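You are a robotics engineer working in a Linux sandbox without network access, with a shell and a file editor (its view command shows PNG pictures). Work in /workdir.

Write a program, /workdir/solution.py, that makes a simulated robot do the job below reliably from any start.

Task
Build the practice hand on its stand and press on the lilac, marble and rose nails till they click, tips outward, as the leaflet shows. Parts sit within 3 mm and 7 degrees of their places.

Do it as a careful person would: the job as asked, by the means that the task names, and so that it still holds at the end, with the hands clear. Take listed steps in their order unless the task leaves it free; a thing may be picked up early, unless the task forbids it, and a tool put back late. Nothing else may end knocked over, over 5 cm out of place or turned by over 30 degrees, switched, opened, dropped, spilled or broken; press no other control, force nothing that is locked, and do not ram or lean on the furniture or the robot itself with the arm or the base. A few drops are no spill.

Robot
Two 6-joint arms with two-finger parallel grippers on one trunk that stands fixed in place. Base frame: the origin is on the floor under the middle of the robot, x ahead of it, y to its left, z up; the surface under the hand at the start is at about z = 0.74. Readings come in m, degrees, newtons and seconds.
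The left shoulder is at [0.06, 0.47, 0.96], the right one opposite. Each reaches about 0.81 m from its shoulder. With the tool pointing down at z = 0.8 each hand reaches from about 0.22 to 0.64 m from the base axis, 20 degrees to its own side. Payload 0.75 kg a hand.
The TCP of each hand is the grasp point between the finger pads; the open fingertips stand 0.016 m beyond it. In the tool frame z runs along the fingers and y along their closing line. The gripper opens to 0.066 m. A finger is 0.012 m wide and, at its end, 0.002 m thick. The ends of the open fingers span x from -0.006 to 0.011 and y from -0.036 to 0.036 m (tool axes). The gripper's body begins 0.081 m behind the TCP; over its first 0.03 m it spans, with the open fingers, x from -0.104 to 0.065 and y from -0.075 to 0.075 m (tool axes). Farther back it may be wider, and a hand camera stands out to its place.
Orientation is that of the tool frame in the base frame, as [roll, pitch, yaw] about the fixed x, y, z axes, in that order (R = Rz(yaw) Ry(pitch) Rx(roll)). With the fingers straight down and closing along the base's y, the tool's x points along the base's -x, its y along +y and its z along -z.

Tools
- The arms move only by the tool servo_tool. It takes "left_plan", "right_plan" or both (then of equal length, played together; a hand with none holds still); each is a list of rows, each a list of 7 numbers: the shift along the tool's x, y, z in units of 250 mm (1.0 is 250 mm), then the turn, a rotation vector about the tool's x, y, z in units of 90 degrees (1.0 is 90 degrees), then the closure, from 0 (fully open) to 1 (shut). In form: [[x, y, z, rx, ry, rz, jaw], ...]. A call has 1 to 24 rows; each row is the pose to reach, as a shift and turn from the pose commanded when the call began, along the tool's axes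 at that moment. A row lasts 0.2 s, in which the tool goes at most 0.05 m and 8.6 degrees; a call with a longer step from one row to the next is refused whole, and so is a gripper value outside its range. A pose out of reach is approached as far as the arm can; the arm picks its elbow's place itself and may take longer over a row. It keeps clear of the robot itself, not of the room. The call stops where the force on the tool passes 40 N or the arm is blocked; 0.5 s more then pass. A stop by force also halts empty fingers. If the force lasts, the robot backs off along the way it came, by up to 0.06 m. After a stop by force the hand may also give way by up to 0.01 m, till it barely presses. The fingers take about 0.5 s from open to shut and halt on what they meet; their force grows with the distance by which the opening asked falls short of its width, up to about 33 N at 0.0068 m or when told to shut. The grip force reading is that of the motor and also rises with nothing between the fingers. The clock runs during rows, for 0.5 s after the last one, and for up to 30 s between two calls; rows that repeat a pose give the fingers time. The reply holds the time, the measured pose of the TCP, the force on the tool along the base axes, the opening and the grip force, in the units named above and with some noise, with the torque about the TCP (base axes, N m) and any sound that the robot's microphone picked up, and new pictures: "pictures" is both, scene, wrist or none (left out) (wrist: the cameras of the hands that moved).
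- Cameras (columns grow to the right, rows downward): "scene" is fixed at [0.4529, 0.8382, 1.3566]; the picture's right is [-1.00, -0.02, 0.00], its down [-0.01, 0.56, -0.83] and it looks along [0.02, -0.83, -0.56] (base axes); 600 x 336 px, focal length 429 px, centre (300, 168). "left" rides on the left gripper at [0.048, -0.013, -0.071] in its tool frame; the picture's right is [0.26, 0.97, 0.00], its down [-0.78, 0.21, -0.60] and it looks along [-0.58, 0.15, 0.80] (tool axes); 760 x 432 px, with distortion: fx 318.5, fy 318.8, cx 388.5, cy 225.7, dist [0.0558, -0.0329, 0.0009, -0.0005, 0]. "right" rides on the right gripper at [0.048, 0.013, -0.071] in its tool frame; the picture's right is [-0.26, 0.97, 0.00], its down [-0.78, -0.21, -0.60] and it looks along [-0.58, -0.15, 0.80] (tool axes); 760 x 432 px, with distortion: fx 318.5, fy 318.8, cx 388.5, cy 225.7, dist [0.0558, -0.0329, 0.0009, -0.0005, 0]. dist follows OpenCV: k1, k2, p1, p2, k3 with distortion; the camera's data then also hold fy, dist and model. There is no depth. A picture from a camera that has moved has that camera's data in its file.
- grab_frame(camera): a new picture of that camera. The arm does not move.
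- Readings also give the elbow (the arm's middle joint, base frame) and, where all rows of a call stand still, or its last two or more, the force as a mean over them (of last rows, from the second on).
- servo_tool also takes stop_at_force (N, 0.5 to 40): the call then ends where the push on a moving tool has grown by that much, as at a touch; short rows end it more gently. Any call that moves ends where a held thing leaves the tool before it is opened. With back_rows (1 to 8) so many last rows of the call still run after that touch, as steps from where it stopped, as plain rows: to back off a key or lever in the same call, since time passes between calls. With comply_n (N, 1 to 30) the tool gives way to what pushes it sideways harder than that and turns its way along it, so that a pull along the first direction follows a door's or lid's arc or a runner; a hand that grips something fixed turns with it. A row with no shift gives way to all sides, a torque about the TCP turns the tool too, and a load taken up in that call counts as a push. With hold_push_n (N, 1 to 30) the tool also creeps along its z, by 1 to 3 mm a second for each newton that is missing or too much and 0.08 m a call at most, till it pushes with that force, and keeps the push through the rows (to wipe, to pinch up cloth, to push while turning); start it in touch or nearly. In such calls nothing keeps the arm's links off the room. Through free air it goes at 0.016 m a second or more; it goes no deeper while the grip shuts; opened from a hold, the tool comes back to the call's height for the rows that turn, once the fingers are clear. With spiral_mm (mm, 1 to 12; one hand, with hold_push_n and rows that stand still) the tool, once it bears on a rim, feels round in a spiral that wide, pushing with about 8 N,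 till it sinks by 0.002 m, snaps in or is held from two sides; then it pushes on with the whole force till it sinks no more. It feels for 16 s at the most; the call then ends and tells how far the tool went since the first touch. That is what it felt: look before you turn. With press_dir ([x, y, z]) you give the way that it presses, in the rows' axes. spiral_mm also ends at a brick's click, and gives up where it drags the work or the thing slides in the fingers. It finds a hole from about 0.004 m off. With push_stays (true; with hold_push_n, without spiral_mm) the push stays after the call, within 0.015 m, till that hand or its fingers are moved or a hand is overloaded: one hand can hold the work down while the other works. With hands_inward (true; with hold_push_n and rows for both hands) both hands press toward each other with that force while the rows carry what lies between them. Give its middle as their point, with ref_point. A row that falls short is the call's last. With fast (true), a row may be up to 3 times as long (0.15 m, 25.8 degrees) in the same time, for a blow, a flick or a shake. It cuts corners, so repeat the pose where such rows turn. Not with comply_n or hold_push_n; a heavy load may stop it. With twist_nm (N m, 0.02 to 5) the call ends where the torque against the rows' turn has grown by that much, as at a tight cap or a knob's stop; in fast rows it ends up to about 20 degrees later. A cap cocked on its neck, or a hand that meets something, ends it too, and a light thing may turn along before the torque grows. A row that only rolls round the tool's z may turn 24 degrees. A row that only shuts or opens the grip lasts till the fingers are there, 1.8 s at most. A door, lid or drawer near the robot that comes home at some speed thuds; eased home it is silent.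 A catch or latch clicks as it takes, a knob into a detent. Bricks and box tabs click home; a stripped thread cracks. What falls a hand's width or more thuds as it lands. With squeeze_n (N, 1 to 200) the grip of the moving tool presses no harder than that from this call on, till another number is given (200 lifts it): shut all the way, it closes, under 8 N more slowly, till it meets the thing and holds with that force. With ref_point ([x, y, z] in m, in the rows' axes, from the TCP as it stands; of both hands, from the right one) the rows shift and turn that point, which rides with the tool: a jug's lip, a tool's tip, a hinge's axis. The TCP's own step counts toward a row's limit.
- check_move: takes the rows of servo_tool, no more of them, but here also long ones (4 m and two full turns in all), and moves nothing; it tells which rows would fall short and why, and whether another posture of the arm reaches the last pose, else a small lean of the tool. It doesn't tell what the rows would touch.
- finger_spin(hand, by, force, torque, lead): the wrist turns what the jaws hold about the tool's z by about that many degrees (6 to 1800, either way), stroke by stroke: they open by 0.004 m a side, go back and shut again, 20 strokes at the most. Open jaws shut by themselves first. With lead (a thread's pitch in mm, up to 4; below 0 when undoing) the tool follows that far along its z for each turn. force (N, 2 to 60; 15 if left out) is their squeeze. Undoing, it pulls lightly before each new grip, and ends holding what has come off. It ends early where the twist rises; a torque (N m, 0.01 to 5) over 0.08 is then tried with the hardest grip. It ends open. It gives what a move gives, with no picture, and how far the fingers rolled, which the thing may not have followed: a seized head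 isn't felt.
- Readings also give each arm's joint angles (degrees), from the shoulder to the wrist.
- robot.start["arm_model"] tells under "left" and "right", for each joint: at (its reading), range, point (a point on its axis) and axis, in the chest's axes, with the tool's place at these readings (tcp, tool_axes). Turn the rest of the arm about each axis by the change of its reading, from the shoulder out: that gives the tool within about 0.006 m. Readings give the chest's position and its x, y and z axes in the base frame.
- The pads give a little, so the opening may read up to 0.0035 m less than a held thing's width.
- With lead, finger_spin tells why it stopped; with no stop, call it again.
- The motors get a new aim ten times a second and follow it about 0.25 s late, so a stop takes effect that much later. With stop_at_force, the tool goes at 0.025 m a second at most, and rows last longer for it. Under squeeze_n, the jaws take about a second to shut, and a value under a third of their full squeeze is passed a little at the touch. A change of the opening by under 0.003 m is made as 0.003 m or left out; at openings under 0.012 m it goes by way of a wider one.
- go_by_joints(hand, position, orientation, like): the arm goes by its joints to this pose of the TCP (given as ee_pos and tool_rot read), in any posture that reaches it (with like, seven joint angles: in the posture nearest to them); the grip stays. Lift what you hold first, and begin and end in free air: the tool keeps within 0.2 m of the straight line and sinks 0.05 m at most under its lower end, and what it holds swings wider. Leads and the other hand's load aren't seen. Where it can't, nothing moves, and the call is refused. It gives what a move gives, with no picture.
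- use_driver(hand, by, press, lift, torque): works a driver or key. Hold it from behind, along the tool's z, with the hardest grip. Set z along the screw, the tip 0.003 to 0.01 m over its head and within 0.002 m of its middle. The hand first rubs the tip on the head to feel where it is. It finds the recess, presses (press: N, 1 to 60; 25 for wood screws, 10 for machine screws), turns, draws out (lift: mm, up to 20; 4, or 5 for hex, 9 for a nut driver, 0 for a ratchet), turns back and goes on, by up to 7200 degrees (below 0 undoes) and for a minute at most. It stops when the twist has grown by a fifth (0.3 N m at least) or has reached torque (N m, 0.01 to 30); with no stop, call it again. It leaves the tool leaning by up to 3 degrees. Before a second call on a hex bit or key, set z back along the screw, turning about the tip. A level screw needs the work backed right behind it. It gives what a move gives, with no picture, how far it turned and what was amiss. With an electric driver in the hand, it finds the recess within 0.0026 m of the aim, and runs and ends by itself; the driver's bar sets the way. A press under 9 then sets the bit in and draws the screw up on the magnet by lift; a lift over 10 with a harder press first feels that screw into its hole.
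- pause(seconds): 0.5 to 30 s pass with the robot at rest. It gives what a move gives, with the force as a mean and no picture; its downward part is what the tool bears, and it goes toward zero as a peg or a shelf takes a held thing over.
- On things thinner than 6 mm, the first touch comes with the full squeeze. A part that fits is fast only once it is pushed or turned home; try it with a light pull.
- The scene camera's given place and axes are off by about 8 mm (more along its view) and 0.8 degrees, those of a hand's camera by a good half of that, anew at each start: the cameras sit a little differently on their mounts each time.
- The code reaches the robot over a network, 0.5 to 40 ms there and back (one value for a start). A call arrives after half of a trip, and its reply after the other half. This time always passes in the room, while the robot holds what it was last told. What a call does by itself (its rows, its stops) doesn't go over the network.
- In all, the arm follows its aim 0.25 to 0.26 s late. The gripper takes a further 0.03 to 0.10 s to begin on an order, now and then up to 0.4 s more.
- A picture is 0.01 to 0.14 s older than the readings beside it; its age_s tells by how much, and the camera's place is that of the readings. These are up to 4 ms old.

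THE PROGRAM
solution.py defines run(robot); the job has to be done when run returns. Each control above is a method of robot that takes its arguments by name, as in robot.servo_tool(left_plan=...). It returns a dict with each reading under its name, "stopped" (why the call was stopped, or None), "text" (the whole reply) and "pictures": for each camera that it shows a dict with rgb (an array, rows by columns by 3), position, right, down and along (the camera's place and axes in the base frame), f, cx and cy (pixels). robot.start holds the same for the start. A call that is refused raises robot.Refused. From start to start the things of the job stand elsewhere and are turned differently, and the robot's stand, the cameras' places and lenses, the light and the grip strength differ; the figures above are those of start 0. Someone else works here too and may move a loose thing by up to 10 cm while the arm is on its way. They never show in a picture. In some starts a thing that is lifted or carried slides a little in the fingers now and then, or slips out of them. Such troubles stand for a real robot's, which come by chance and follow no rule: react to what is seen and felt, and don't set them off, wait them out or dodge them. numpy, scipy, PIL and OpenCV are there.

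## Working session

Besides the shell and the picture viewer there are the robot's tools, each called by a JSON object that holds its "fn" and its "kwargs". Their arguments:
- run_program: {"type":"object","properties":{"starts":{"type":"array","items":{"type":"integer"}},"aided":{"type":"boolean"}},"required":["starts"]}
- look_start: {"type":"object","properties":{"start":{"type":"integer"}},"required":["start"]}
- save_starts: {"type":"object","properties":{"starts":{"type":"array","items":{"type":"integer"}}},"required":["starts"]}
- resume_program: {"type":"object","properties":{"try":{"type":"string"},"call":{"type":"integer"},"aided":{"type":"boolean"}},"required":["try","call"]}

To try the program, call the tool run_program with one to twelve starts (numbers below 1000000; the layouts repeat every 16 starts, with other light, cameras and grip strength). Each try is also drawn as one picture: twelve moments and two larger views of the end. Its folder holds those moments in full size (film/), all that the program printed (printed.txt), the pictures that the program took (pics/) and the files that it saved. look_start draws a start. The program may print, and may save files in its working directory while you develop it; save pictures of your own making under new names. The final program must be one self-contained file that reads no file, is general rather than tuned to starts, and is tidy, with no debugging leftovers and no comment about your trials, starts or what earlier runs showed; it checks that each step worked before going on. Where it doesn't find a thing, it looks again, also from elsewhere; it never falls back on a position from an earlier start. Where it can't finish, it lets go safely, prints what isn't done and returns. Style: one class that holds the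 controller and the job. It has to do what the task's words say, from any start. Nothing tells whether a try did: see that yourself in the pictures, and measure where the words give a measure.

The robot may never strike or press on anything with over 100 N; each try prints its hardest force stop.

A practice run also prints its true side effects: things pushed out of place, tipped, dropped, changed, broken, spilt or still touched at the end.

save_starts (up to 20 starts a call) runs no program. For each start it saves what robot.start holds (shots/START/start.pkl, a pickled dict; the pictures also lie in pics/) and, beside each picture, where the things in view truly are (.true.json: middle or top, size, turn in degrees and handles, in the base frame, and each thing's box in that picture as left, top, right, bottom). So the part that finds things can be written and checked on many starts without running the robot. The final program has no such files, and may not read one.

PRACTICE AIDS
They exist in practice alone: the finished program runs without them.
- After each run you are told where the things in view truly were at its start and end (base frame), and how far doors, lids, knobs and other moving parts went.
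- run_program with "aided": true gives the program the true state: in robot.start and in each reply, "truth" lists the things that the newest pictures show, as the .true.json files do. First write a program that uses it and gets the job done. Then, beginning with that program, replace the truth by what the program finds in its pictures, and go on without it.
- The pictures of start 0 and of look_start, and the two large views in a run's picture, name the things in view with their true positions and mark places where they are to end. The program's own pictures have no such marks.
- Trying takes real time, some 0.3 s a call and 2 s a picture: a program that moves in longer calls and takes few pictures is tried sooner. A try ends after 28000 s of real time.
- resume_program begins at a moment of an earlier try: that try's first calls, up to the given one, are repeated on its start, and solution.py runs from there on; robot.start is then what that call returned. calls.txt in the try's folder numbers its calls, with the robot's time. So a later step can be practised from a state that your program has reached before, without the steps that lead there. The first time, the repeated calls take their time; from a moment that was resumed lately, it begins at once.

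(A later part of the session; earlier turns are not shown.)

View /workdir/runs/063_start77/film.png

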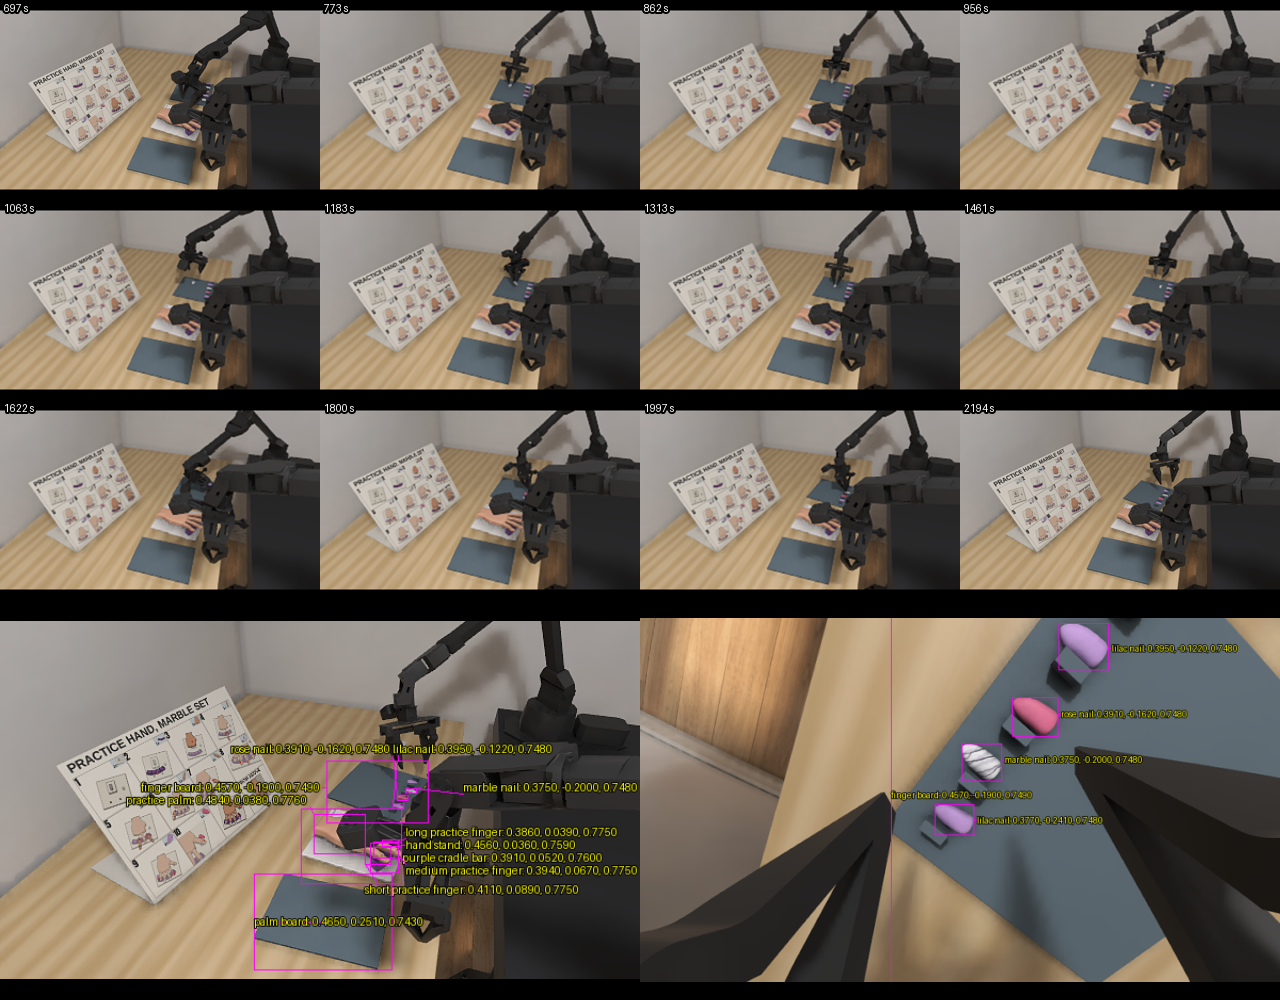

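```bash
cd /workdir && ls src && wc -l src/*.py && cat build.sh devrun.py && cat src/a_base.py src/b3_kinds.py
```

```text
a_base.py
b1_shapes.py
b2_pictures.py
b3_kinds.py
b4_grips.py
b5_steps.py
c_head.py
d_arm.py
e_see.py
f_plan.py
g_handle.py
h_job.py
z_run.py
    75 src/a_base.py
   130 src/b1_shapes.py
   258 src/b2_pictures.py
    39 src/b3_kinds.py
    84 src/b4_grips.py
    41 src/b5_steps.py
    45 src/c_head.py
   251 src/d_arm.py
   289 src/e_see.py
   260 src/f_plan.py
   208 src/g_handle.py
   378 src/h_job.py
     2 src/z_run.py
  2060 total
#!/bin/bash
cd /workdir; python3 - <<'P'
import glob
parts=[open(f).read().rstrip('\n') for f in sorted(glob.glob('src/*.py'))]
out=parts[0]
for p in parts[1:]: out+=('\n\n' if p.startswith('    ') else '\n\n\n')+p
open('job.py','w').write(out+'\n')
P
import sys; sys.path.insert(0,'/workdir')
from dv import *
def run(robot):
    watch(HandBuilder(Tap(robot))).run()
"""Builds the practice hand on its stand and presses the five nails on."""
from collections import Counter
from contextlib import suppress
from itertools import combinations, product
from operator import attrgetter
from types import SimpleNamespace as Bag

import cv2
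import numpy as np
from numpy.linalg import inv, norm, solve
from scipy.spatial import ConvexHull
from scipy.spatial.distance import cdist
from scipy.spatial.transform import Rotation
from scipy.special import expit

MM = 0.001
DEG = np.pi / 180
TABLE = 0.74


# ---------------------------------------------------------------- poses

def pose(place=(0, 0, 0), turn=None):
    T = np.eye(4)
    T[:3, 3] = place
    if turn is not None:
        T[:3, :3] = turn
    return T


def shift(x=0.0, y=0.0, z=0.0):
    """A shift given in millimetres."""
    return pose(np.array([x, y, z]) * MM)


def rotation(vector):
    return cv2.Rodrigues(np.array(vector, float))[0]


def spin(axis, degrees):
    return pose(turn=rotation(np.eye(3)['xyz'.index(axis)] * degrees * DEG))


def from_twist(v):
    return pose(v[:3], rotation(v[3:]))


def to_twist(T):
    return np.r_[T[:3, 3], Rotation.from_matrix(T[:3, :3]).as_rotvec()]


def adjoint(T):
    """Carries a twist from the frame T into the frame that T is given in."""
    R = T[:3, :3]
    return np.block([[R, np.cross(T[:3, 3], R.T).T], [np.zeros((3, 3)), R]])


def apply(T, points):
    return np.asarray(points) @ T[:3, :3].T + T[:3, 3]


def heading(T):
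    return np.degrees(np.arctan2(T[1, 0], T[0, 0]))


def above(T, mm):
    return shift(z=mm) @ T


def spread(mm, degrees):
    """Standard deviations of a twist from millimetres and degrees."""
    return np.r_[np.broadcast_to(mm, 3) * MM, np.broadcast_to(degrees, 3) * DEG]


DOWN = spin('y', 180)
# ---------------------------------------------------------------- the things

def kind_of(name, body, tones, grid, yaw_step, likeness, lies, doubt, variants=(), **more):
    """lies: height of the origin over the table (mm), first the likeliest; variants: poses that look much alike."""
    about = pose(body.centre)
    return Bag(name=name, body=body, tones=tones, grid=grid, yaw_step=yaw_step, likeness=likeness, lies=lies, doubt=doubt,
               variants=[about @ turn @ inv(about) for turn in variants], **more)


def finger_kind(name, length, half_width, half_height):
    return kind_of(name, finger_shape(length, half_width, half_height), ((SKIN, 0.75), (PALE, 0.25)), 2, 6, 0.45,
                   half_height + np.array([3, 0, 6]), spread((8, 8, 4), (6, 6, 6)),
                   [spin('y', roll) for roll in (90, -90, 180)], group='finger', length=length, width=2 * half_width + 0.5)


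def nail_kind(name, tone):
    return kind_of(name, nail_shape(tone), ((tone, 1),), 1.5, 15, 0.55, [18, 0, 6], spread((6, 6, 9), (4, 4, 12)),
                   [spin('z', 180)], group='nail', width=14.2)


ON_ITS_BACK = shift(z=2.65) @ spin('x', -6) @ spin('y', 180) @ shift(z=-2.65)
FLAT = spread((12, 12, 0.2), (0.1, 0.1, 5))
STAND = kind_of('stand', stand_shape(), ((WHITE, 1),), 4, 5, 0.4, [0], FLAT, [spin('z', a) for a in (90, 180, 270)], group='stand', width=36)
CRADLE = kind_of('cradle bar', cradle_shape(), ((PURPLE, 1),), 3, 5, 0.5, [4, 0, 6], spread((8, 8, 4), (7, 5, 6)),
                 [spin('z', 180)], group='cradle', width=23.5)
PALM = kind_of('palm', palm_shape(), ((SKIN, 1),), 3, 10, 0.5, [5, 0, 6], spread((8, 8, 3), (3, 3, 9)),
               [spin('z', a) for a in range(30, 360, 30)], group='palm', width=53.5)
LONG = finger_kind('long finger', 84.25, 8.05, 8)
MEDIUM = finger_kind('medium finger', 74.15, 8.05, 8)
SHORT = finger_kind('short finger', 58.15, 7.33, 8)
THUMB = finger_kind('thumb', 56.2, 9.58, 8.95)
MARBLE, LILAC, ROSY = nail_kind('marble nail', PALE), nail_kind('lilac nail', PURPLE), nail_kind('rose nail', ROSE)
POST = shape((box((-4, 4), (-8, 8), (-12, 0)), GREY))
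POST_WITH_NAIL = shape((box((-9, 9), (-15, 15), (-12, 6)), GREY))
KINDS = STAND, CRADLE, PALM, LONG, MEDIUM, MEDIUM, SHORT, THUMB, MARBLE, MARBLE, LILAC, LILAC, ROSY


def kinds_like(kind):
    return list({other.name: other for other in KINDS if other.group == kind.group}.values())
```

```bash
cd /workdir && cat src/b4_grips.py src/b5_steps.py src/c_head.py
```

```text
# ---------------------------------------------------------------- the gripper's shape and its grips (mm)

TIP = shift(3, 0, 16)
PAD_BEYOND_TIP = 1.7
WRIST = np.array([0, 0, -0.2])
# rail, jaw roots, motor, bracket, camera and wrist
BLOCKS = (((-20, 30), (-75, 75), (-104, -77)), ((-33, 30), (-45, 45), (-77, -45)), ((-35, 20), (-24, 24), (-140, -104)),
          ((-108, -35), (-26, 26), (-142, -96)), ((30, 66), (-27, 27), (-98, -70)), ((-36, 36), (-36, 36), (-220, -140)))
HOUSING = np.vstack([box(*(np.linspace(low, high, 2 + (high - low) // 26) for low, high in block)) for block in BLOCKS]) * MM
BLADE = np.array([(x, y, z) for z, left, right, inner, outer in
                  (np.array([16, -1.9, 8, 0, 1.75]) + share * np.array([-58, -20.7, 11.5, 5.6, 25]) for share in np.linspace(0, 1, 14) ** 2)
                  for x in np.linspace(left, right, 5) for y in (inner, outer)]) * MM


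def jaw_points(width):
    return np.vstack([(BLADE + (0, width * MM / 2, 0)) * (1, side, 1) for side in (1, -1)])


def lowest_corner(tool):
    """The point of the fingertips, in the tool frame, that first meets a level surface."""
    return apply(TIP, np.array([-5 * np.clip(tool[2, 0] / 0.15, -1, 1), 0, PAD_BEYOND_TIP]) * MM)


OTHER_HAND = shape(*[(box(*(np.add(span, (-8, 8)) for span in block)), DARK) for block in BLOCKS], (jaw_points(28) / MM, DARK))


def distance_to(body, points):
    """How far points, given in the body's frame, at least lie outside it."""
    return np.maximum.reduceat(points @ body.planes[:, :3].T + body.planes[:, 3], body.first, axis=1).min()


def leaning(x, y, z, yaw, lean):
    """The tool's pose with the fingertips at a point, at a heading and leant towards its camera."""
    return shift(x, y, z) @ spin('z', yaw) @ spin('y', -lean) @ DOWN @ inv(TIP)


def grips_at(spots, watched=(0, 0, 0), askew=False):
    """Tool poses in a part's frame for spots (x, y, z of the fingertips, heading, cost), flipped and leant.

    A grip costs more if the camera faces away from the watched point. Askew grips only serve to bring a part nearer.
    """
    grips = []
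    for (x, y, z, yaw, cost), flip, lean in product(spots, (0, 180), range(-48, 49, 8)):
        T = leaning(x, y, z + 5 * abs(np.sin(lean * DEG)), yaw + flip, lean)
        blind = apply(inv(T), np.array(watched) * MM)[0] > 20 * MM
        grips.append(Bag(T=T, cost=cost + (lean / 20) ** 2 + 2 * blind, crowding=0, askew=askew))
    return grips


def grips_for(kind):
    if kind is STAND:
        return grips_at([(-10, 21, 28, 90, 0), (-10, 21, 28, 0, 0)], (-10, 21, 28))
    if kind is CRADLE:
        return grips_at([(126 * np.sin(a * DEG), 120 - 126 * np.cos(a * DEG), 5, a, (a / 8) ** 2) for a in (0, 7, -7, 14, -14)])
    if kind is PALM:
        return grips_at([(0.5, 51, 7, 90, 0)])
    if kind.group == 'nail':
        return nail_grips([(0, 4, -1, 90, 0)]) + grips_at([(0, 0, -1, 90 + a, 12) for a in (25, -25)], askew=True)
    spots = [(0, -y, z, 90, ((y - 28) / 12) ** 2 + cost) for y in np.arange(22, kind.length - 22, 9) for z, cost in ((-4, 0), (-1.5, 4))]
    return grips_at(spots, (0, 16, 0)) + grips_at([(0, -28, -4, 90 + a, abs(a) / 2) for a in (20, -20, 40, -40)], askew=True)


def slant_costs(grips):
    """Slanting pads touch the surface with a corner only, and slide over a nail that lies flat on it."""
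    return np.array([(np.arccos(-grip.T[2, 2].clip(-1)) / (7 * DEG)) ** 2 for grip in grips])


def nail_grips(spots):
    """Leaning out over the nail's tip leaves room for the hand that holds the palm."""
    grips = grips_at(spots, (0, 40, 0))
    for grip in grips:
        grip.crowding = np.clip(26 - np.arcsin(grip.T[1, 2]) / DEG, 0, 30) / 3
    return grips


for _kind in KINDS:
    _kind.grips = grips_for(_kind)
ROOT_GRIPS = grips_at([(0, -7, -4, 90, 0)], (0, -30, 0))
# a nail on its back is taken at a slant and swung round till it hangs root down, past upright, from where it falls over
FLIP_TAKE = Bag(T=leaning(0, 3, 3.5, 270, -41), cost=0, askew=False)
FLIP_DROP = Bag(T=leaning(0, 10, 29, 90, 66))
NAIL_PRESSES = nail_grips([(0, 0, 0, 90 + a, abs(a) / 15) for a in (0, 35, -35, 60, -60)])
PALM_HOLDS = grips_at([(x, y, 24.1 + PAD_BEYOND_TIP, yaw, 0) for yaw in range(0, 180, 20)
                       for x, y in ((0, -42), (20, -38), (-20, -38), (0, -22), (24, -14), (-20, -18), (0, 0))], (0, -15, 24))
# ---------------------------------------------------------------- the leaflet's steps (mm)

def finger_seat(angle):
    return shift(0, 22.9, 12) @ spin('z', angle) @ shift(y=-88.3)


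def nail_seat(finger):
    return shift(0, 5.1 - finger.length, 2.8)


FINGER_PLAY = spread((0.1, 0.5, 0.1), (0.1, 0.3, 1.5))
NAIL_TOP = np.array([0, 2.7, 5.2]) * MM
# how far over its seat a nail lies before it has clicked, and where it is let go
NAIL_PROUD = 1.5
NAIL_RELEASE = np.array([0, -0.7, 4])

# name, kind of part, what it goes on, its seat in the frame of that
STEPS = (
    ('cradle bar', CRADLE, 'stand', shift(-10, -68.2, 8.8)),
    ('palm', PALM, 'stand', shift(-10.3, 27.8, 23.0)),
    ('middle finger', LONG, 'palm', finger_seat(7)),
    ('index finger', MEDIUM, 'palm', finger_seat(21)),
    ('ring finger', MEDIUM, 'palm', finger_seat(-7)),
    ('little finger', SHORT, 'palm', finger_seat(-21)),
    ('thumb', THUMB, 'palm', shift(47.3, -18.6, 12) @ spin('z', 52)),
    ('middle nail', MARBLE, 'middle finger', nail_seat(LONG)),
    ('ring nail', MARBLE, 'ring finger', nail_seat(MEDIUM)),
    ('index nail', LILAC, 'index finger', nail_seat(MEDIUM)),
    ('little nail', LILAC, 'little finger', nail_seat(SHORT)),
    ('thumb nail', ROSY, 'thumb', nail_seat(THUMB)),
)

# out: the way that a part comes off; depth: how far it engages; point: where it engages; way: stations before the seat;
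# play: how loosely it sits
FITS = {
    'cradle': Bag(out=np.array([0, 0, 1]), depth=8.3, point=(0, 0, 0), way=((0, 0, 28), (0, 0, 13)), play=spread(0.4, 0.5)),
    'palm': Bag(out=np.array([0, 0, 1]), depth=14.5, point=(0, -7, 0), way=((0, 0, 34), (0, 0, 19)), play=spread(0.4, (0.5, 0.5, 1))),
    'finger': Bag(out=np.array([0, -1, 0]), depth=17.3, point=(0, 17, 0), way=((0, -25, 18), (0, -22, 3)),
                  play=spread((0.4, 2, 0.4), (0.5, 1.5, 1.5))),
    'nail': Bag(out=np.array([0, 0, 1]), depth=1, point=(0, 0, 0), way=((0, -2, 22), (0, -1, 9)), play=spread(1, 2)),
}
# ---------------------------------------------------------------- the robot

JOINTS = [0, 1, 3, 4, 5, 6]
REACH = 0.590
STIFFNESS = np.array([3, 3.3, 6.6, 0.4, 1.0, 0.14]) / DEG
JITTER = np.array([0.06, 0.14, 0.2, 0.17, 0.2, 0.15]) * DEG
WOBBLE = spread(0.5, 0.2)
ARM_SPREAD = np.r_[np.array([2, 1.5, 1.5, 3, 3, 3]) * DEG, spread(2, 0.5), 0.03, 0.03, 0.03, WOBBLE, spread(5, 0.5)]
MODEL_SPREAD = spread(0.1, 0.1)
TOUCH = 7
# the front and the top of the robot's own platform, which the hands keep clear of
PLATFORM = np.array([0.185, 0.85])
PRESS_DEPTH = 35
RELAY_COST = 8
SCORE, COST = attrgetter('score'), attrgetter('cost')
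# x, y on the arm's own side, distance, heading and pitch of the first looks
SURVEY = ((0.46, 0.03, 0.28, -45, 5), (0.44, 0.21, 0.30, 0, -20), (0.54, 0.21, 0.28, -10, -10),
          (0.43, 0.29, 0.27, -75, -15), (0.45, 0.15, 0.26, 60, -10))
GROUPS = 'stand', 'palm', 'cradle', 'finger', 'nail'


class Setback(Exception):
    """A step did not work out and has to be begun again."""


class HandBuilder:
    def __init__(self, robot):
        self.robot = robot
        self.left, self.right = self.arms = self.make_arm('left', 1), self.make_arm('right', -1)
        self.things = [Bag(kind=kind, T=None, parent=None, last=None, seen=None, hit=0, best_hit=0, shown=0) for kind in KINDS]
        self.stand = self.things[0]
        end = 0
        for item, size in [(arm, len(ARM_SPREAD)) for arm in self.arms] + [(thing, 6) for thing in self.things]:
            item.slots = np.arange(end, end + size)
            end += size
        self.doubt = np.diag(np.r_[ARM_SPREAD, ARM_SPREAD, np.zeros(6 * len(KINDS))] ** 2)
        self.steps = {'stand': Bag(name='stand', thing=self.stand, on=None, done=True, failures=0)}
        for name, kind, on, seat in STEPS:
            self.steps[name] = Bag(name=name, kind=kind, on=self.steps[on], seat=seat, fit=FITS[kind.group],
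                                   thing=None, done=False, failures=0)
        self.table_edge = self.leaflet = None
        self.fixtures = []
        self.clicks = 0
        self.shunned = Counter()
        self.take_readings(robot.start)
```

```bash
cd /workdir && cat src/d_arm.py src/g_handle.py
```

```text
    # ------------------------------------------------------------ arm model

    def make_arm(self, name, side):
        start = self.robot.start
        model = start['arm_model'][name]
        chest = np.array(start['chest position'])
        axes = np.array(model['axis'])[JOINTS]
        tool = Rotation.from_matrix(np.array(model['tool_axes']).T).as_matrix()
        camera = Rotation.from_matrix(np.array([[0.2564 * side, 0.9666, 0], [-0.7757, 0.2058 * side, -0.5967],
                                                [-0.5765, 0.1529 * side, 0.8026]]).T).as_matrix()
        return Bag(name=name, side=side, at=np.array(model['at'])[JOINTS] * DEG,
                   limits=np.array(model['range'])[JOINTS] * DEG, points=np.array(model['point'])[JOINTS] + chest,
                   axes=axes / norm(axes, axis=1)[:, None], tool=pose(model['tcp'] + chest, tool),
                   mount=pose((0.0483, -0.0126 * side, -0.0708), camera), errors=np.zeros(len(ARM_SPREAD)),
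                   q=None, aim=None, jaw=0.0, push=0, load=None, tint=None)

    def chain(self, arm, q):
        """The tool's pose as it is read at these joint angles, and its Jacobian in the base frame."""
        T, axes, points = np.eye(4), [], []
        for axis, point, angle in zip(arm.axes, arm.points, q - arm.at):
            axes.append(T[:3, :3] @ axis)
            points.append(apply(T, point))
            R = rotation(axis * angle)
            T = T @ pose(point - R @ point, R)
        T = T @ arm.tool
        axes = np.array(axes)
        return T, np.vstack([np.cross(axes, T[:3, 3] - np.array(points)).T, axes.T])

    def leverage(self, T, J):
        """How far each joint lifts the weight of the hand."""
        return J[2] + np.cross(J[3:].T, -0.12 * T[:3, 2])[:, 2]

    def error_basis(self, T, J):
        """How joint offsets, a tool offset, sag and local play move the true tool, as twists in its own frame."""
        own = np.kron(np.eye(2), T[:3, :3].T) @ J
        return np.c_[own, np.eye(6), (own * self.leverage(T, J))[:, [1, 2, 4]], np.eye(6), np.zeros((6, 6))]

    def true_chain(self, arm, q):
        T, J = self.chain(arm, q)
        return T @ from_twist(self.error_basis(T, J) @ arm.errors), J

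    def tool(self, arm):
        return self.true_chain(arm, arm.q)[0]

    def miss(self, T, goal):
        return np.r_[goal[:3, 3] - T[:3, 3], Rotation.from_matrix(goal[:3, :3] @ T[:3, :3].T).as_rotvec()]

    def joints_for(self, arm, goal, seed=None):
        """Joint angles that bring the true tool to the goal, or None."""
        wrist = apply(goal, WRIST) - arm.points[1]
        if norm(wrist) > REACH + 0.012:
            return None
        q = seed
        if q is None:
            bearing = np.arctan2(wrist[1], wrist[0])
            bend = np.arccos(min(norm(wrist) / 0.606, 0.99))
            q = np.array([-arm.side * bearing, np.pi / 2 - bend, 2 * bend, 0, np.pi / 2 - bend, 0])
            q[5] = to_twist(inv(self.chain(arm, q)[0]) @ goal)[5] * np.sign(arm.axes[5] @ arm.tool[:3, 2])
        for _ in range(25):
            T, J = self.true_chain(arm, q)
            error = self.miss(T, goal)
            if norm(error) < 2e-5:
                break
            step = solve(J.T @ J + 1e-5 * np.eye(6), J.T @ error)
            q = q + step * min(1, 0.4 / np.abs(step).max())
        else:
            return None
        if seed is None:
            q[5] = (q[5] + np.pi) % (2 * np.pi) - np.pi
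        inside = np.all((q > arm.limits[:, 0] + 4 * DEG) & (q < arm.limits[:, 1] - 4 * DEG))
        return q if inside and q[2] > 14 * DEG and q[4] > 10 * DEG else None

    def dead_band(self, arm, q):
        """Middle and half width of the range of (command - angle) within which friction holds each joint."""
        lever = -self.leverage(*self.chain(arm, q))
        middle = np.array([0, -0.03 - 2.95 * lever[1], -1.1 * lever[2], 0, 0, 0])
        half = np.array([0.13, 0.45 + 1.42 * lever[1], 0.45, 0.2, 0.25, 0.15])
        return middle * DEG, half * DEG

    # ------------------------------------------------------------ arm motion

    def take_readings(self, reply):
        self.reply = reply
        self.clicks += any(line.startswith('heard') and ('snap' in line or 'click' in line) for line in reply['text'].splitlines())
        for arm in self.arms:
            read = pose(reply[arm.name + '_ee_pos'],
                        Rotation.from_euler('xyz', reply[arm.name + '_tool_rot'], degrees=True).as_matrix())
            q = np.array(reply[arm.name + '_joint angles'])[JOINTS] * DEG
            T, J = self.chain(arm, q)
            weight = spread(0.1, 0.04) ** -2
            q += solve(J.T * weight @ J + np.eye(6) / (0.05 * DEG) ** 2, J.T * weight @ self.miss(T, read))
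            if arm.q is not None:
                self.forget_play(arm, np.exp(-norm(q - arm.q) / (40 * DEG)))
            arm.q = q
            arm.width = reply[arm.name + '_gripper_width'] / MM
            if arm.aim is None:
                arm.aim = arm.q + self.dead_band(arm, arm.q)[0]

    def send(self, arm, aims, **options):
        """Commands joint angles, one row each."""
        back = inv(self.chain(arm, arm.aim)[0])
        scale = np.repeat([0.25, np.pi / 2], 3)
        rows = [[*map(float, to_twist(back @ self.chain(arm, q)[0]) / scale), float(arm.jaw)] for q in aims]
        try:
            reply = self.robot.servo_tool(**{arm.name + '_plan': rows}, **options)
        except self.robot.Refused as refusal:
            raise Setback(f'a move was refused: {refusal}') from refusal
        self.take_readings(reply)
        arm.aim = arm.q if reply['stopped'] or 'out of reach' in reply['text'] else aims[-1]
        if arm.load and arm.jaw == 1 and (arm.width < 2 or 'left the tool' in (reply['stopped'] or '')):
            thing, arm.load = arm.load, None
            self.lose(thing)
            raise Setback(f'the {thing.kind.name} slipped out')
        if reply['stopped']:
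            raise Setback(f'the {arm.name} hand was stopped')
        return reply

    def drive(self, arm, path):
        """Runs through joint angles, adding to each command what friction takes from it; notes if it then bears on something."""
        self.relax(arm)
        before, way = arm.q, np.zeros(6)
        offset = arm.aim - arm.q - self.dead_band(arm, arm.q)[0]
        moved = np.abs(np.array(path) - arm.q).max(0) > 0.01 * DEG
        aims = []
        for q in path:
            way = np.where(np.abs(q - before) > 0.01 * DEG, np.sign(q - before), way)
            middle, half = self.dead_band(arm, q)
            if not aims:
                aims.append(arm.q + self.dead_band(arm, arm.q)[0] + offset + 0.8 * way * half)
            aims.append(q + middle + offset + way * half)
            before = q
        aims += [aims[-1]] * 2 + [before + middle + offset]
        aims = self.short_steps(arm, aims)
        while len(aims) > 24:
            self.send(arm, aims[:20])
            aims = aims[20:]
        push = self.send(arm, aims)[arm.name + '_ft_force'][2]
        if push > TOUCH:
            arm.push = push
        else:
            arm.aim = np.where(moved, arm.q + self.dead_band(arm, arm.q)[0], arm.aim)

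    def short_steps(self, arm, aims):
        """Splits rows that would go farther than a row may."""
        rows, last = [], arm.aim
        for q in aims:
            step = self.miss(self.chain(arm, last)[0], self.chain(arm, q)[0])
            n = int(max(norm(step[:3]) / 0.046, norm(step[3:]) / (8 * DEG))) + 1
            rows += [last + (q - last) * k / n for k in range(1, n + 1)]
            last = q
        return rows

    def straight(self, arm, q0, q1, step):
        """Joint angles along a straight line of the tool, in steps of so many millimetres."""
        T0, T1 = self.true_chain(arm, q0)[0], self.true_chain(arm, q1)[0]
        n = int(max(norm(T1[:3, 3] - T0[:3, 3]) / (step * MM), np.abs(q1 - q0).max() / (7 * DEG))) + 1
        path = []
        for share in np.arange(1, n) / n:
            q = q0 + (q1 - q0) * share
            T = self.true_chain(arm, q)[0]
            T[:3, 3] = T0[:3, 3] + (T1[:3, 3] - T0[:3, 3]) * share
            exact = self.joints_for(arm, T, q)
            path.append(q if exact is None else exact)
        return path + [q1]

    def move(self, arm, goal, step=6):
        """Moves the true tool straight to a pose."""
        q = self.joints_for(arm, goal, arm.q)
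        if q is None:
            raise Setback('out of reach')
        self.drive(arm, self.straight(arm, arm.q, q, step))

    def settle(self, arm, goal, point=(0, 0, 0), within=(0.5, 0.5, 1.0), frame=np.eye(3), tries=12):
        """Brings a point that rides with the tool to its place, to so many millimetres along the frame's axes.

        It goes no lower than where it touches something, and tells how far that is above the place (mm).
        """
        weight = 1 / spread(within, 1.5)
        turn = np.kron(np.eye(2), frame.T)
        raised = 0
        for _ in range(tries):
            if arm.push:
                self.relax(arm)
                raised = max(raised, (apply(self.tool(arm), point) - apply(goal, point))[2] / MM + 0.3)
            T, J = self.true_chain(arm, arm.q)
            error = self.miss(T, goal)
            error[:3] = apply(above(goal, raised), point) - apply(T, point)
            error = weight * (turn @ error)
            if np.abs(error).max() < 1:
                break
            J[:3] += np.cross(J[3:].T, T[:3, :3] @ point).T
            J = weight[:, None] * (turn @ J)
            options = []
            for count in range(1, 7):
                for chosen in map(list, combinations(range(6), count)):
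                    step = np.zeros(6)
                    step[chosen] = np.linalg.lstsq(J[:, chosen], error, rcond=None)[0]
                    options.append((norm(error - J @ step) ** 2 + norm(J[:, chosen] * JITTER[chosen]) ** 2, step))
            left, step = min(options, key=lambda option: option[0])
            if left > 0.9 * error @ error and np.abs(error).max() < 1.6:
                break
            self.drive(arm, [arm.q + step])
        if norm(apply(above(goal, raised), point) - apply(self.tool(arm), point)) > 6 * MM:
            raise Setback(f'the {arm.name} hand does not get to its place')
        return raised

    def press(self, arm, goal, point, force):
        """Bears down by so many newtons more with a point that rides with the tool, keeping it over its place."""
        T, J = self.true_chain(arm, arm.q)
        level = self.joints_for(arm, above(goal, (apply(T, point) - apply(goal, point))[2] / MM), arm.q)
        step = np.zeros(6) if level is None else 0.5 * (level - arm.q)
        kick = 0.5 * self.dead_band(arm, arm.q)[1] * np.sign(step) * (np.abs(step) > 0.05 * DEG)
        step += J.T @ np.r_[0, 0, -1, np.cross(T[:3, :3] @ point, (0, 0, -1))] * force / STIFFNESS
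        reply = self.send(arm, [arm.aim + step * k / 3 + kick for k in (1, 2, 3, 3, 3)] + [arm.aim + step])
        arm.push = max(reply[arm.name + '_ft_force'][2], 1)

    def bear_down(self, arm, goal, force, till=lambda: False):
        """Lowers the fingertips over their place till they bear on something with this force, or till told."""
        point = lowest_corner(goal)
        for _ in range(6 + force // 3):
            if arm.push > force - 1.5 or till():
                break
            if (apply(goal, point) - apply(self.tool(arm), point))[2] > 8 * MM:
                raise Setback(f'the {arm.name} hand finds nothing to press on')
            self.press(arm, goal, point, np.clip(0.7 * (force - arm.push), 2, 3 if arm.push < 4 else 6))

    def relax(self, arm):
        """Takes a push off without moving."""
        if arm.push:
            arm.push, step = 0, arm.q + self.dead_band(arm, arm.q)[0] - arm.aim
            self.send(arm, self.short_steps(arm, [arm.aim + step * k / 4 for k in (1, 2, 3, 4)]))

    def set_jaws(self, arm, width):
        """Opens the jaws to so many millimetres; 0 grips."""
        jaw = float(np.clip(1 - width / 66, 0, 1))
        if jaw != arm.jaw:
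            arm.jaw = jaw
            self.send(arm, [arm.aim], squeeze_n=200)
            if width == 0:
                self.send(arm, [arm.aim] * 2)

    def slacken(self, arm, force):
        """Squeezes with no more than this force till the jaws are set anew."""
        self.send(arm, [arm.aim] * 4, squeeze_n=force)

    def release(self, arm, width):
        """Opens from a slack grip, as the pads would flick a light part away from a hard one."""
        arm.load = None
        with suppress(Setback):
            self.slacken(arm, 2)
        self.set_jaws(arm, width)
    # ------------------------------------------------------------ handling

    def travel(self, arm, goal):
        """Takes the hand and its load to a pose, no higher over the things on the way than is safe."""
        start, ends = self.tool(arm), (arm.q, self.joints_for(arm, goal))
        if ends[1] is None:
            raise Setback('out of reach')
        points = np.vstack([HOUSING, jaw_points(arm.width)[::3]])
        if arm.load:
            points = np.vstack([points, apply(arm.load.T, arm.load.kind.body.points)])
        obstacles = self.obstacles(arm.load)
        way = [start] + [self.true_chain(arm, q)[0] for q in self.straight(arm, *ends, 12)]
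        lowest = np.array([apply(T, points)[:, 2].min() for T in way])
        for height in TABLE + np.arange(30, 130, 10) * MM:
            raised = [above(T, max(height - low, 0) / MM) for T, low in zip(way, lowest)]
            if all(self.room(apply(T, points), obstacles) > 12 for T in raised):
                break
        path = [arm.q]
        for T in [*raised[:-1:3], raised[-1], goal]:
            q = self.joints_for(arm, T, path[-1])
            if q is not None and np.abs(q - path[-1]).max() > 0.05 * DEG:
                path += self.straight(arm, path[-1], q, 30)
        self.drive(arm, path[1:] + [ends[1]])

    def rise(self, arm, mm):
        """Lifts the hand straight up, or draws it back if it cannot reach that."""
        T = self.tool(arm)
        for goal in above(T, mm), above(T, mm / 2) @ shift(z=-mm / 2), T @ shift(z=-mm):
            if self.joints_for(arm, goal, arm.q) is not None:
                return self.move(arm, goal, 8)

    def park(self, arm):
        goal = pose((0.31, 0.36 * arm.side, 0.95)) @ DOWN
        if norm(self.tool(arm)[:3, 3] - goal[:3, 3]) > 0.05:
            self.travel(arm, goal)

    def inspect(self, target, distance, yaw=0, arm=None):
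        """Looks down at a place, with the given arm or the nearer one."""
        nearer = self.left if target[1] > 0 else self.right
        for arm in [arm] if arm else (nearer, self.other(nearer)):
            goal = self.vantage(arm, np.array([*target[:2], TABLE + 0.01]), distance, -arm.side * yaw)
            if goal is not None:
                self.park(self.other(arm))
                if not arm.load:
                    self.set_jaws(arm, 66)
                self.travel(arm, goal)
                return self.look(arm)

    def examine(self, nail):
        """Finds out how high a stray nail lies and whether on its back, which shows only from low down."""
        self.inspect(self.middle(nail), 0.17)
        if nail.T is None:
            return
        middle, along = self.middle(nail), self.where(nail)[:3, 1]
        flat = pose([*middle[:2], TABLE]) @ spin('z', np.arctan2(-along[0], along[1]) / DEG) @ pose(-nail.kind.body.centre * (1, 1, 0))
        poses = [above(flat, height) @ side for height in range(-2, 23, 4) for side in (np.eye(4), ON_ITS_BACK)]
        play, scores = spread((3, 3, 1.5), (1, 1, 4)), []
        for aside in (0, 35, 80):
            spot = self.low_vantage(nail, aside)
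            if np.isfinite(spot.cost) and len(scores) < 2:
                self.park(self.other(spot.arm))
                self.set_jaws(spot.arm, 66)
                self.travel(spot.arm, spot.tool)
                view = self.snap(spot.arm)
                scores.append([self.try_pose(view, nail, nail.kind, T, play).score for T in poses])
        if scores and np.mean(scores, 0).max() > 0.5:
            self.declare(nail, poses[np.mean(scores, 0).argmax()], play)
            self.observe(view)
        if nail.T is not None:
            nail.last = None

    def opening(self, tool, thing):
        """The widest that the jaws should open around a thing without touching its neighbours."""
        widths = np.minimum(thing.kind.width + np.array([9, 6] if self.lies_flat(thing) else [14, 11, 8, 6]), 66)
        return next((width for width in widths if self.jaw_room(tool, width, self.obstacles(thing)) > 1.5), widths[-1])

    def confirm(self, thing, expected):
        """Makes sure that the last look showed a thing about where it was expected."""
        if thing.T is not None and not thing.seen and thing.shown > 0.25:
            self.lose(thing)
        if thing.T is None or np.any(np.abs(to_twist(inv(expected) @ self.where(thing))) > spread(9, 12)):
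            raise Setback(f'the {thing.kind.name} is not where it was')
        if thing.parent is None and thing is not self.stand:
            self.rest(thing)

    def reach_for(self, thing, plan, aloft):
        """Brings the open jaws around a thing, looking at it twice on the way."""
        arm, expected = plan.arm, self.where(thing)
        up = expected[:3, 2] if aloft else np.array([0, 0, 1])

        def over(mm):
            return pose(up * mm * MM) @ self.where(thing) @ plan.hold

        self.set_jaws(arm, 66)
        hover = self.aim_camera(arm, over(0), self.middle(thing), 0.155 + thing.kind.body.radius / 3)
        self.travel(arm, hover if self.joints_for(arm, hover) is not None else over(50))
        self.loosen(thing, spread((2, 2, 0.5), (1, 1, 3)))
        view = self.look(arm)
        if thing.T is not None and thing.parent is None and thing is not self.stand:
            self.reconsider(view, thing)
        self.confirm(thing, expected)
        height = next((mm for mm in (22, 30, 38) if self.room(apply(over(mm), jaw_points(66)), self.obstacles()) > 6), 46)
        self.move(arm, over(38 if aloft else height), 10)
        self.look(arm)
        self.confirm(thing, expected)
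        self.set_jaws(arm, 45 if plan.grip.askew else self.opening(over(0), thing))
        self.settle(arm, over(height - 6), within=(1, 1, 1.5 if aloft else 3))
        if self.lies_flat(thing):
            # the pads have to rest on the surface to get low enough
            self.move(arm, over(5), 5)
            self.settle(arm, over(4), TIP[:3, 3], (0.8, 0.8, 0.8), tries=6)
            self.bear_down(arm, over(0), 7)
            self.relax(arm)
        else:
            self.move(arm, over(2), 5)
            self.settle(arm, over(0), TIP[:3, 3], (0.8, 0.8, 0.7), tries=6)

    def lies_flat(self, thing):
        return thing.kind.group == 'nail' and self.middle(thing)[2] < TABLE + 0.016

    def on_post(self, thing):
        return thing.kind.group == 'nail' and thing.parent is None and 0.016 < self.middle(thing)[2] - TABLE < 0.026

    def grasp(self, thing, plan):
        """Takes hold of a thing on the table or in the other hand."""
        arm, aloft = plan.arm, self.other(plan.arm).load is thing
        if not aloft:
            self.park(self.other(arm))
        self.shunned[arm.name, id(plan.grip)] += 1
        self.reach_for(thing, plan, aloft)
        self.set_jaws(arm, 0)
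        if not (arm.width > 8 and (plan.grip.askew or thing is self.stand or abs(arm.width + 1 - thing.kind.width) < 3 + thing.kind.width / 15)):
            self.set_jaws(arm, arm.width + 25)
            raise Setback(f'the jaws did not close on the {thing.kind.name} as they should')
        self.shunned[arm.name, id(plan.grip)] -= 1
        if self.on_post(thing):
            self.fixtures.append((POST, self.where(thing)))
        self.hand_over(thing, arm)
        arm.load, pads = thing, inv(thing.T) @ TIP
        self.loosen(thing, spread((0.7, 2, 0.7), (4, 1.5, 4)), pads)
        if not plan.grip.askew:
            # the pads centre a part and square it up
            A, noise = np.zeros((3, len(self.doubt))), np.diag([0.6 * MM, 1.5 * DEG, 1.5 * DEG]) ** 2
            A[:, thing.slots] = adjoint(inv(pads))[1::2]
            self.correct(A, inv(noise), solve(noise, to_twist(inv(plan.hold @ TIP) @ pads)[1::2]), 0)

    def pass_over(self, thing, plan):
        """Offers the held part to the other hand; puts it back if that does not take it."""
        giver, taker, origin = plan.arm, plan.then.arm, self.tool(plan.arm)
        try:
            self.rise(giver, 30)
            self.travel(giver, plan.air @ plan.hold)
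            self.look(giver)
            self.grasp(thing, plan.then)
        except Setback:
            self.draw_back(taker)
            if giver.load:
                self.put_down(giver, origin)
            raise
        self.release(giver, giver.width + 14)
        self.draw_back(giver)

    def draw_back(self, arm):
        self.move(arm, self.tool(arm) @ shift(z=-45), 8)
        self.park(arm)

    def reconsider(self, view, thing):
        """Tries whether a close picture shows a thing turned otherwise, or another kind of finger."""
        kinds = kinds_like(thing.kind) if thing.kind.group == 'finger' else [thing.kind]
        own, *rivals = [self.try_pose(view, thing, kind, thing.T @ variant, kind.doubt / 2)
                        for kind in sorted(kinds, key=lambda kind: kind is not thing.kind) for variant in (np.eye(4), *kind.variants)]
        best = max(rivals, key=SCORE)
        if best.score > max(own.score + 0.04, 0.5):
            self.lose(thing)
            self.adopt(best)

    def let_go(self, arm, parent=None, rise=35):
        thing = arm.load
        self.relax(arm)
        width = 66 if thing is self.stand else max(self.opening(self.tool(arm), thing), arm.width + 7)
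        self.hand_over(thing, parent)
        self.release(arm, width)
        self.rise(arm, rise)
        self.set_jaws(arm, 66)

    def put_down(self, arm, tool):
        """Sets the held part down with the tool at this pose and finds out how it lies."""
        thing = arm.load
        self.travel(arm, above(tool, 12))
        self.settle(arm, above(tool, 8), within=(3, 3, 1.5), tries=3)
        low = max(0.5, (apply(tool @ thing.T, thing.kind.body.points)[:, 2].min() - apply(tool, jaw_points(arm.width))[:, 2].min()) / MM + PAD_BEYOND_TIP)
        self.move(arm, above(tool, low + 0.5), 4)
        self.settle(arm, above(tool, low), TIP[:3, 3], (3, 3, 1), tries=3)
        self.let_go(arm)
        self.lose(thing)
        self.inspect(thing.last, 0.19, 30, arm)

    def set_aside(self, arm, step=None):
        """Puts a part down that cannot be fitted as it is held."""
        thing = arm.load
        take = np.array([[0 if one is arm else np.inf] for one in self.arms])
        give = np.minimum(self.fitting_costs(step, thing), 50) if step else np.zeros((2, len(thing.kind.grips)))
        plan = self.plan_relay(thing, ([Bag(T=inv(thing.T))], take), (thing.kind.grips, give))
        if np.isinf(plan.cost):
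            low = apply(self.where(thing), thing.kind.body.points)
            drop = next(mm for mm in range(400) if self.room(low - (0, 0, mm * MM), self.obstacles(thing)) < 3 or low[:, 2].min() - mm * MM < TABLE)
            plan.put = above(self.tool(arm), -drop)
        self.put_down(arm, plan.put)
```

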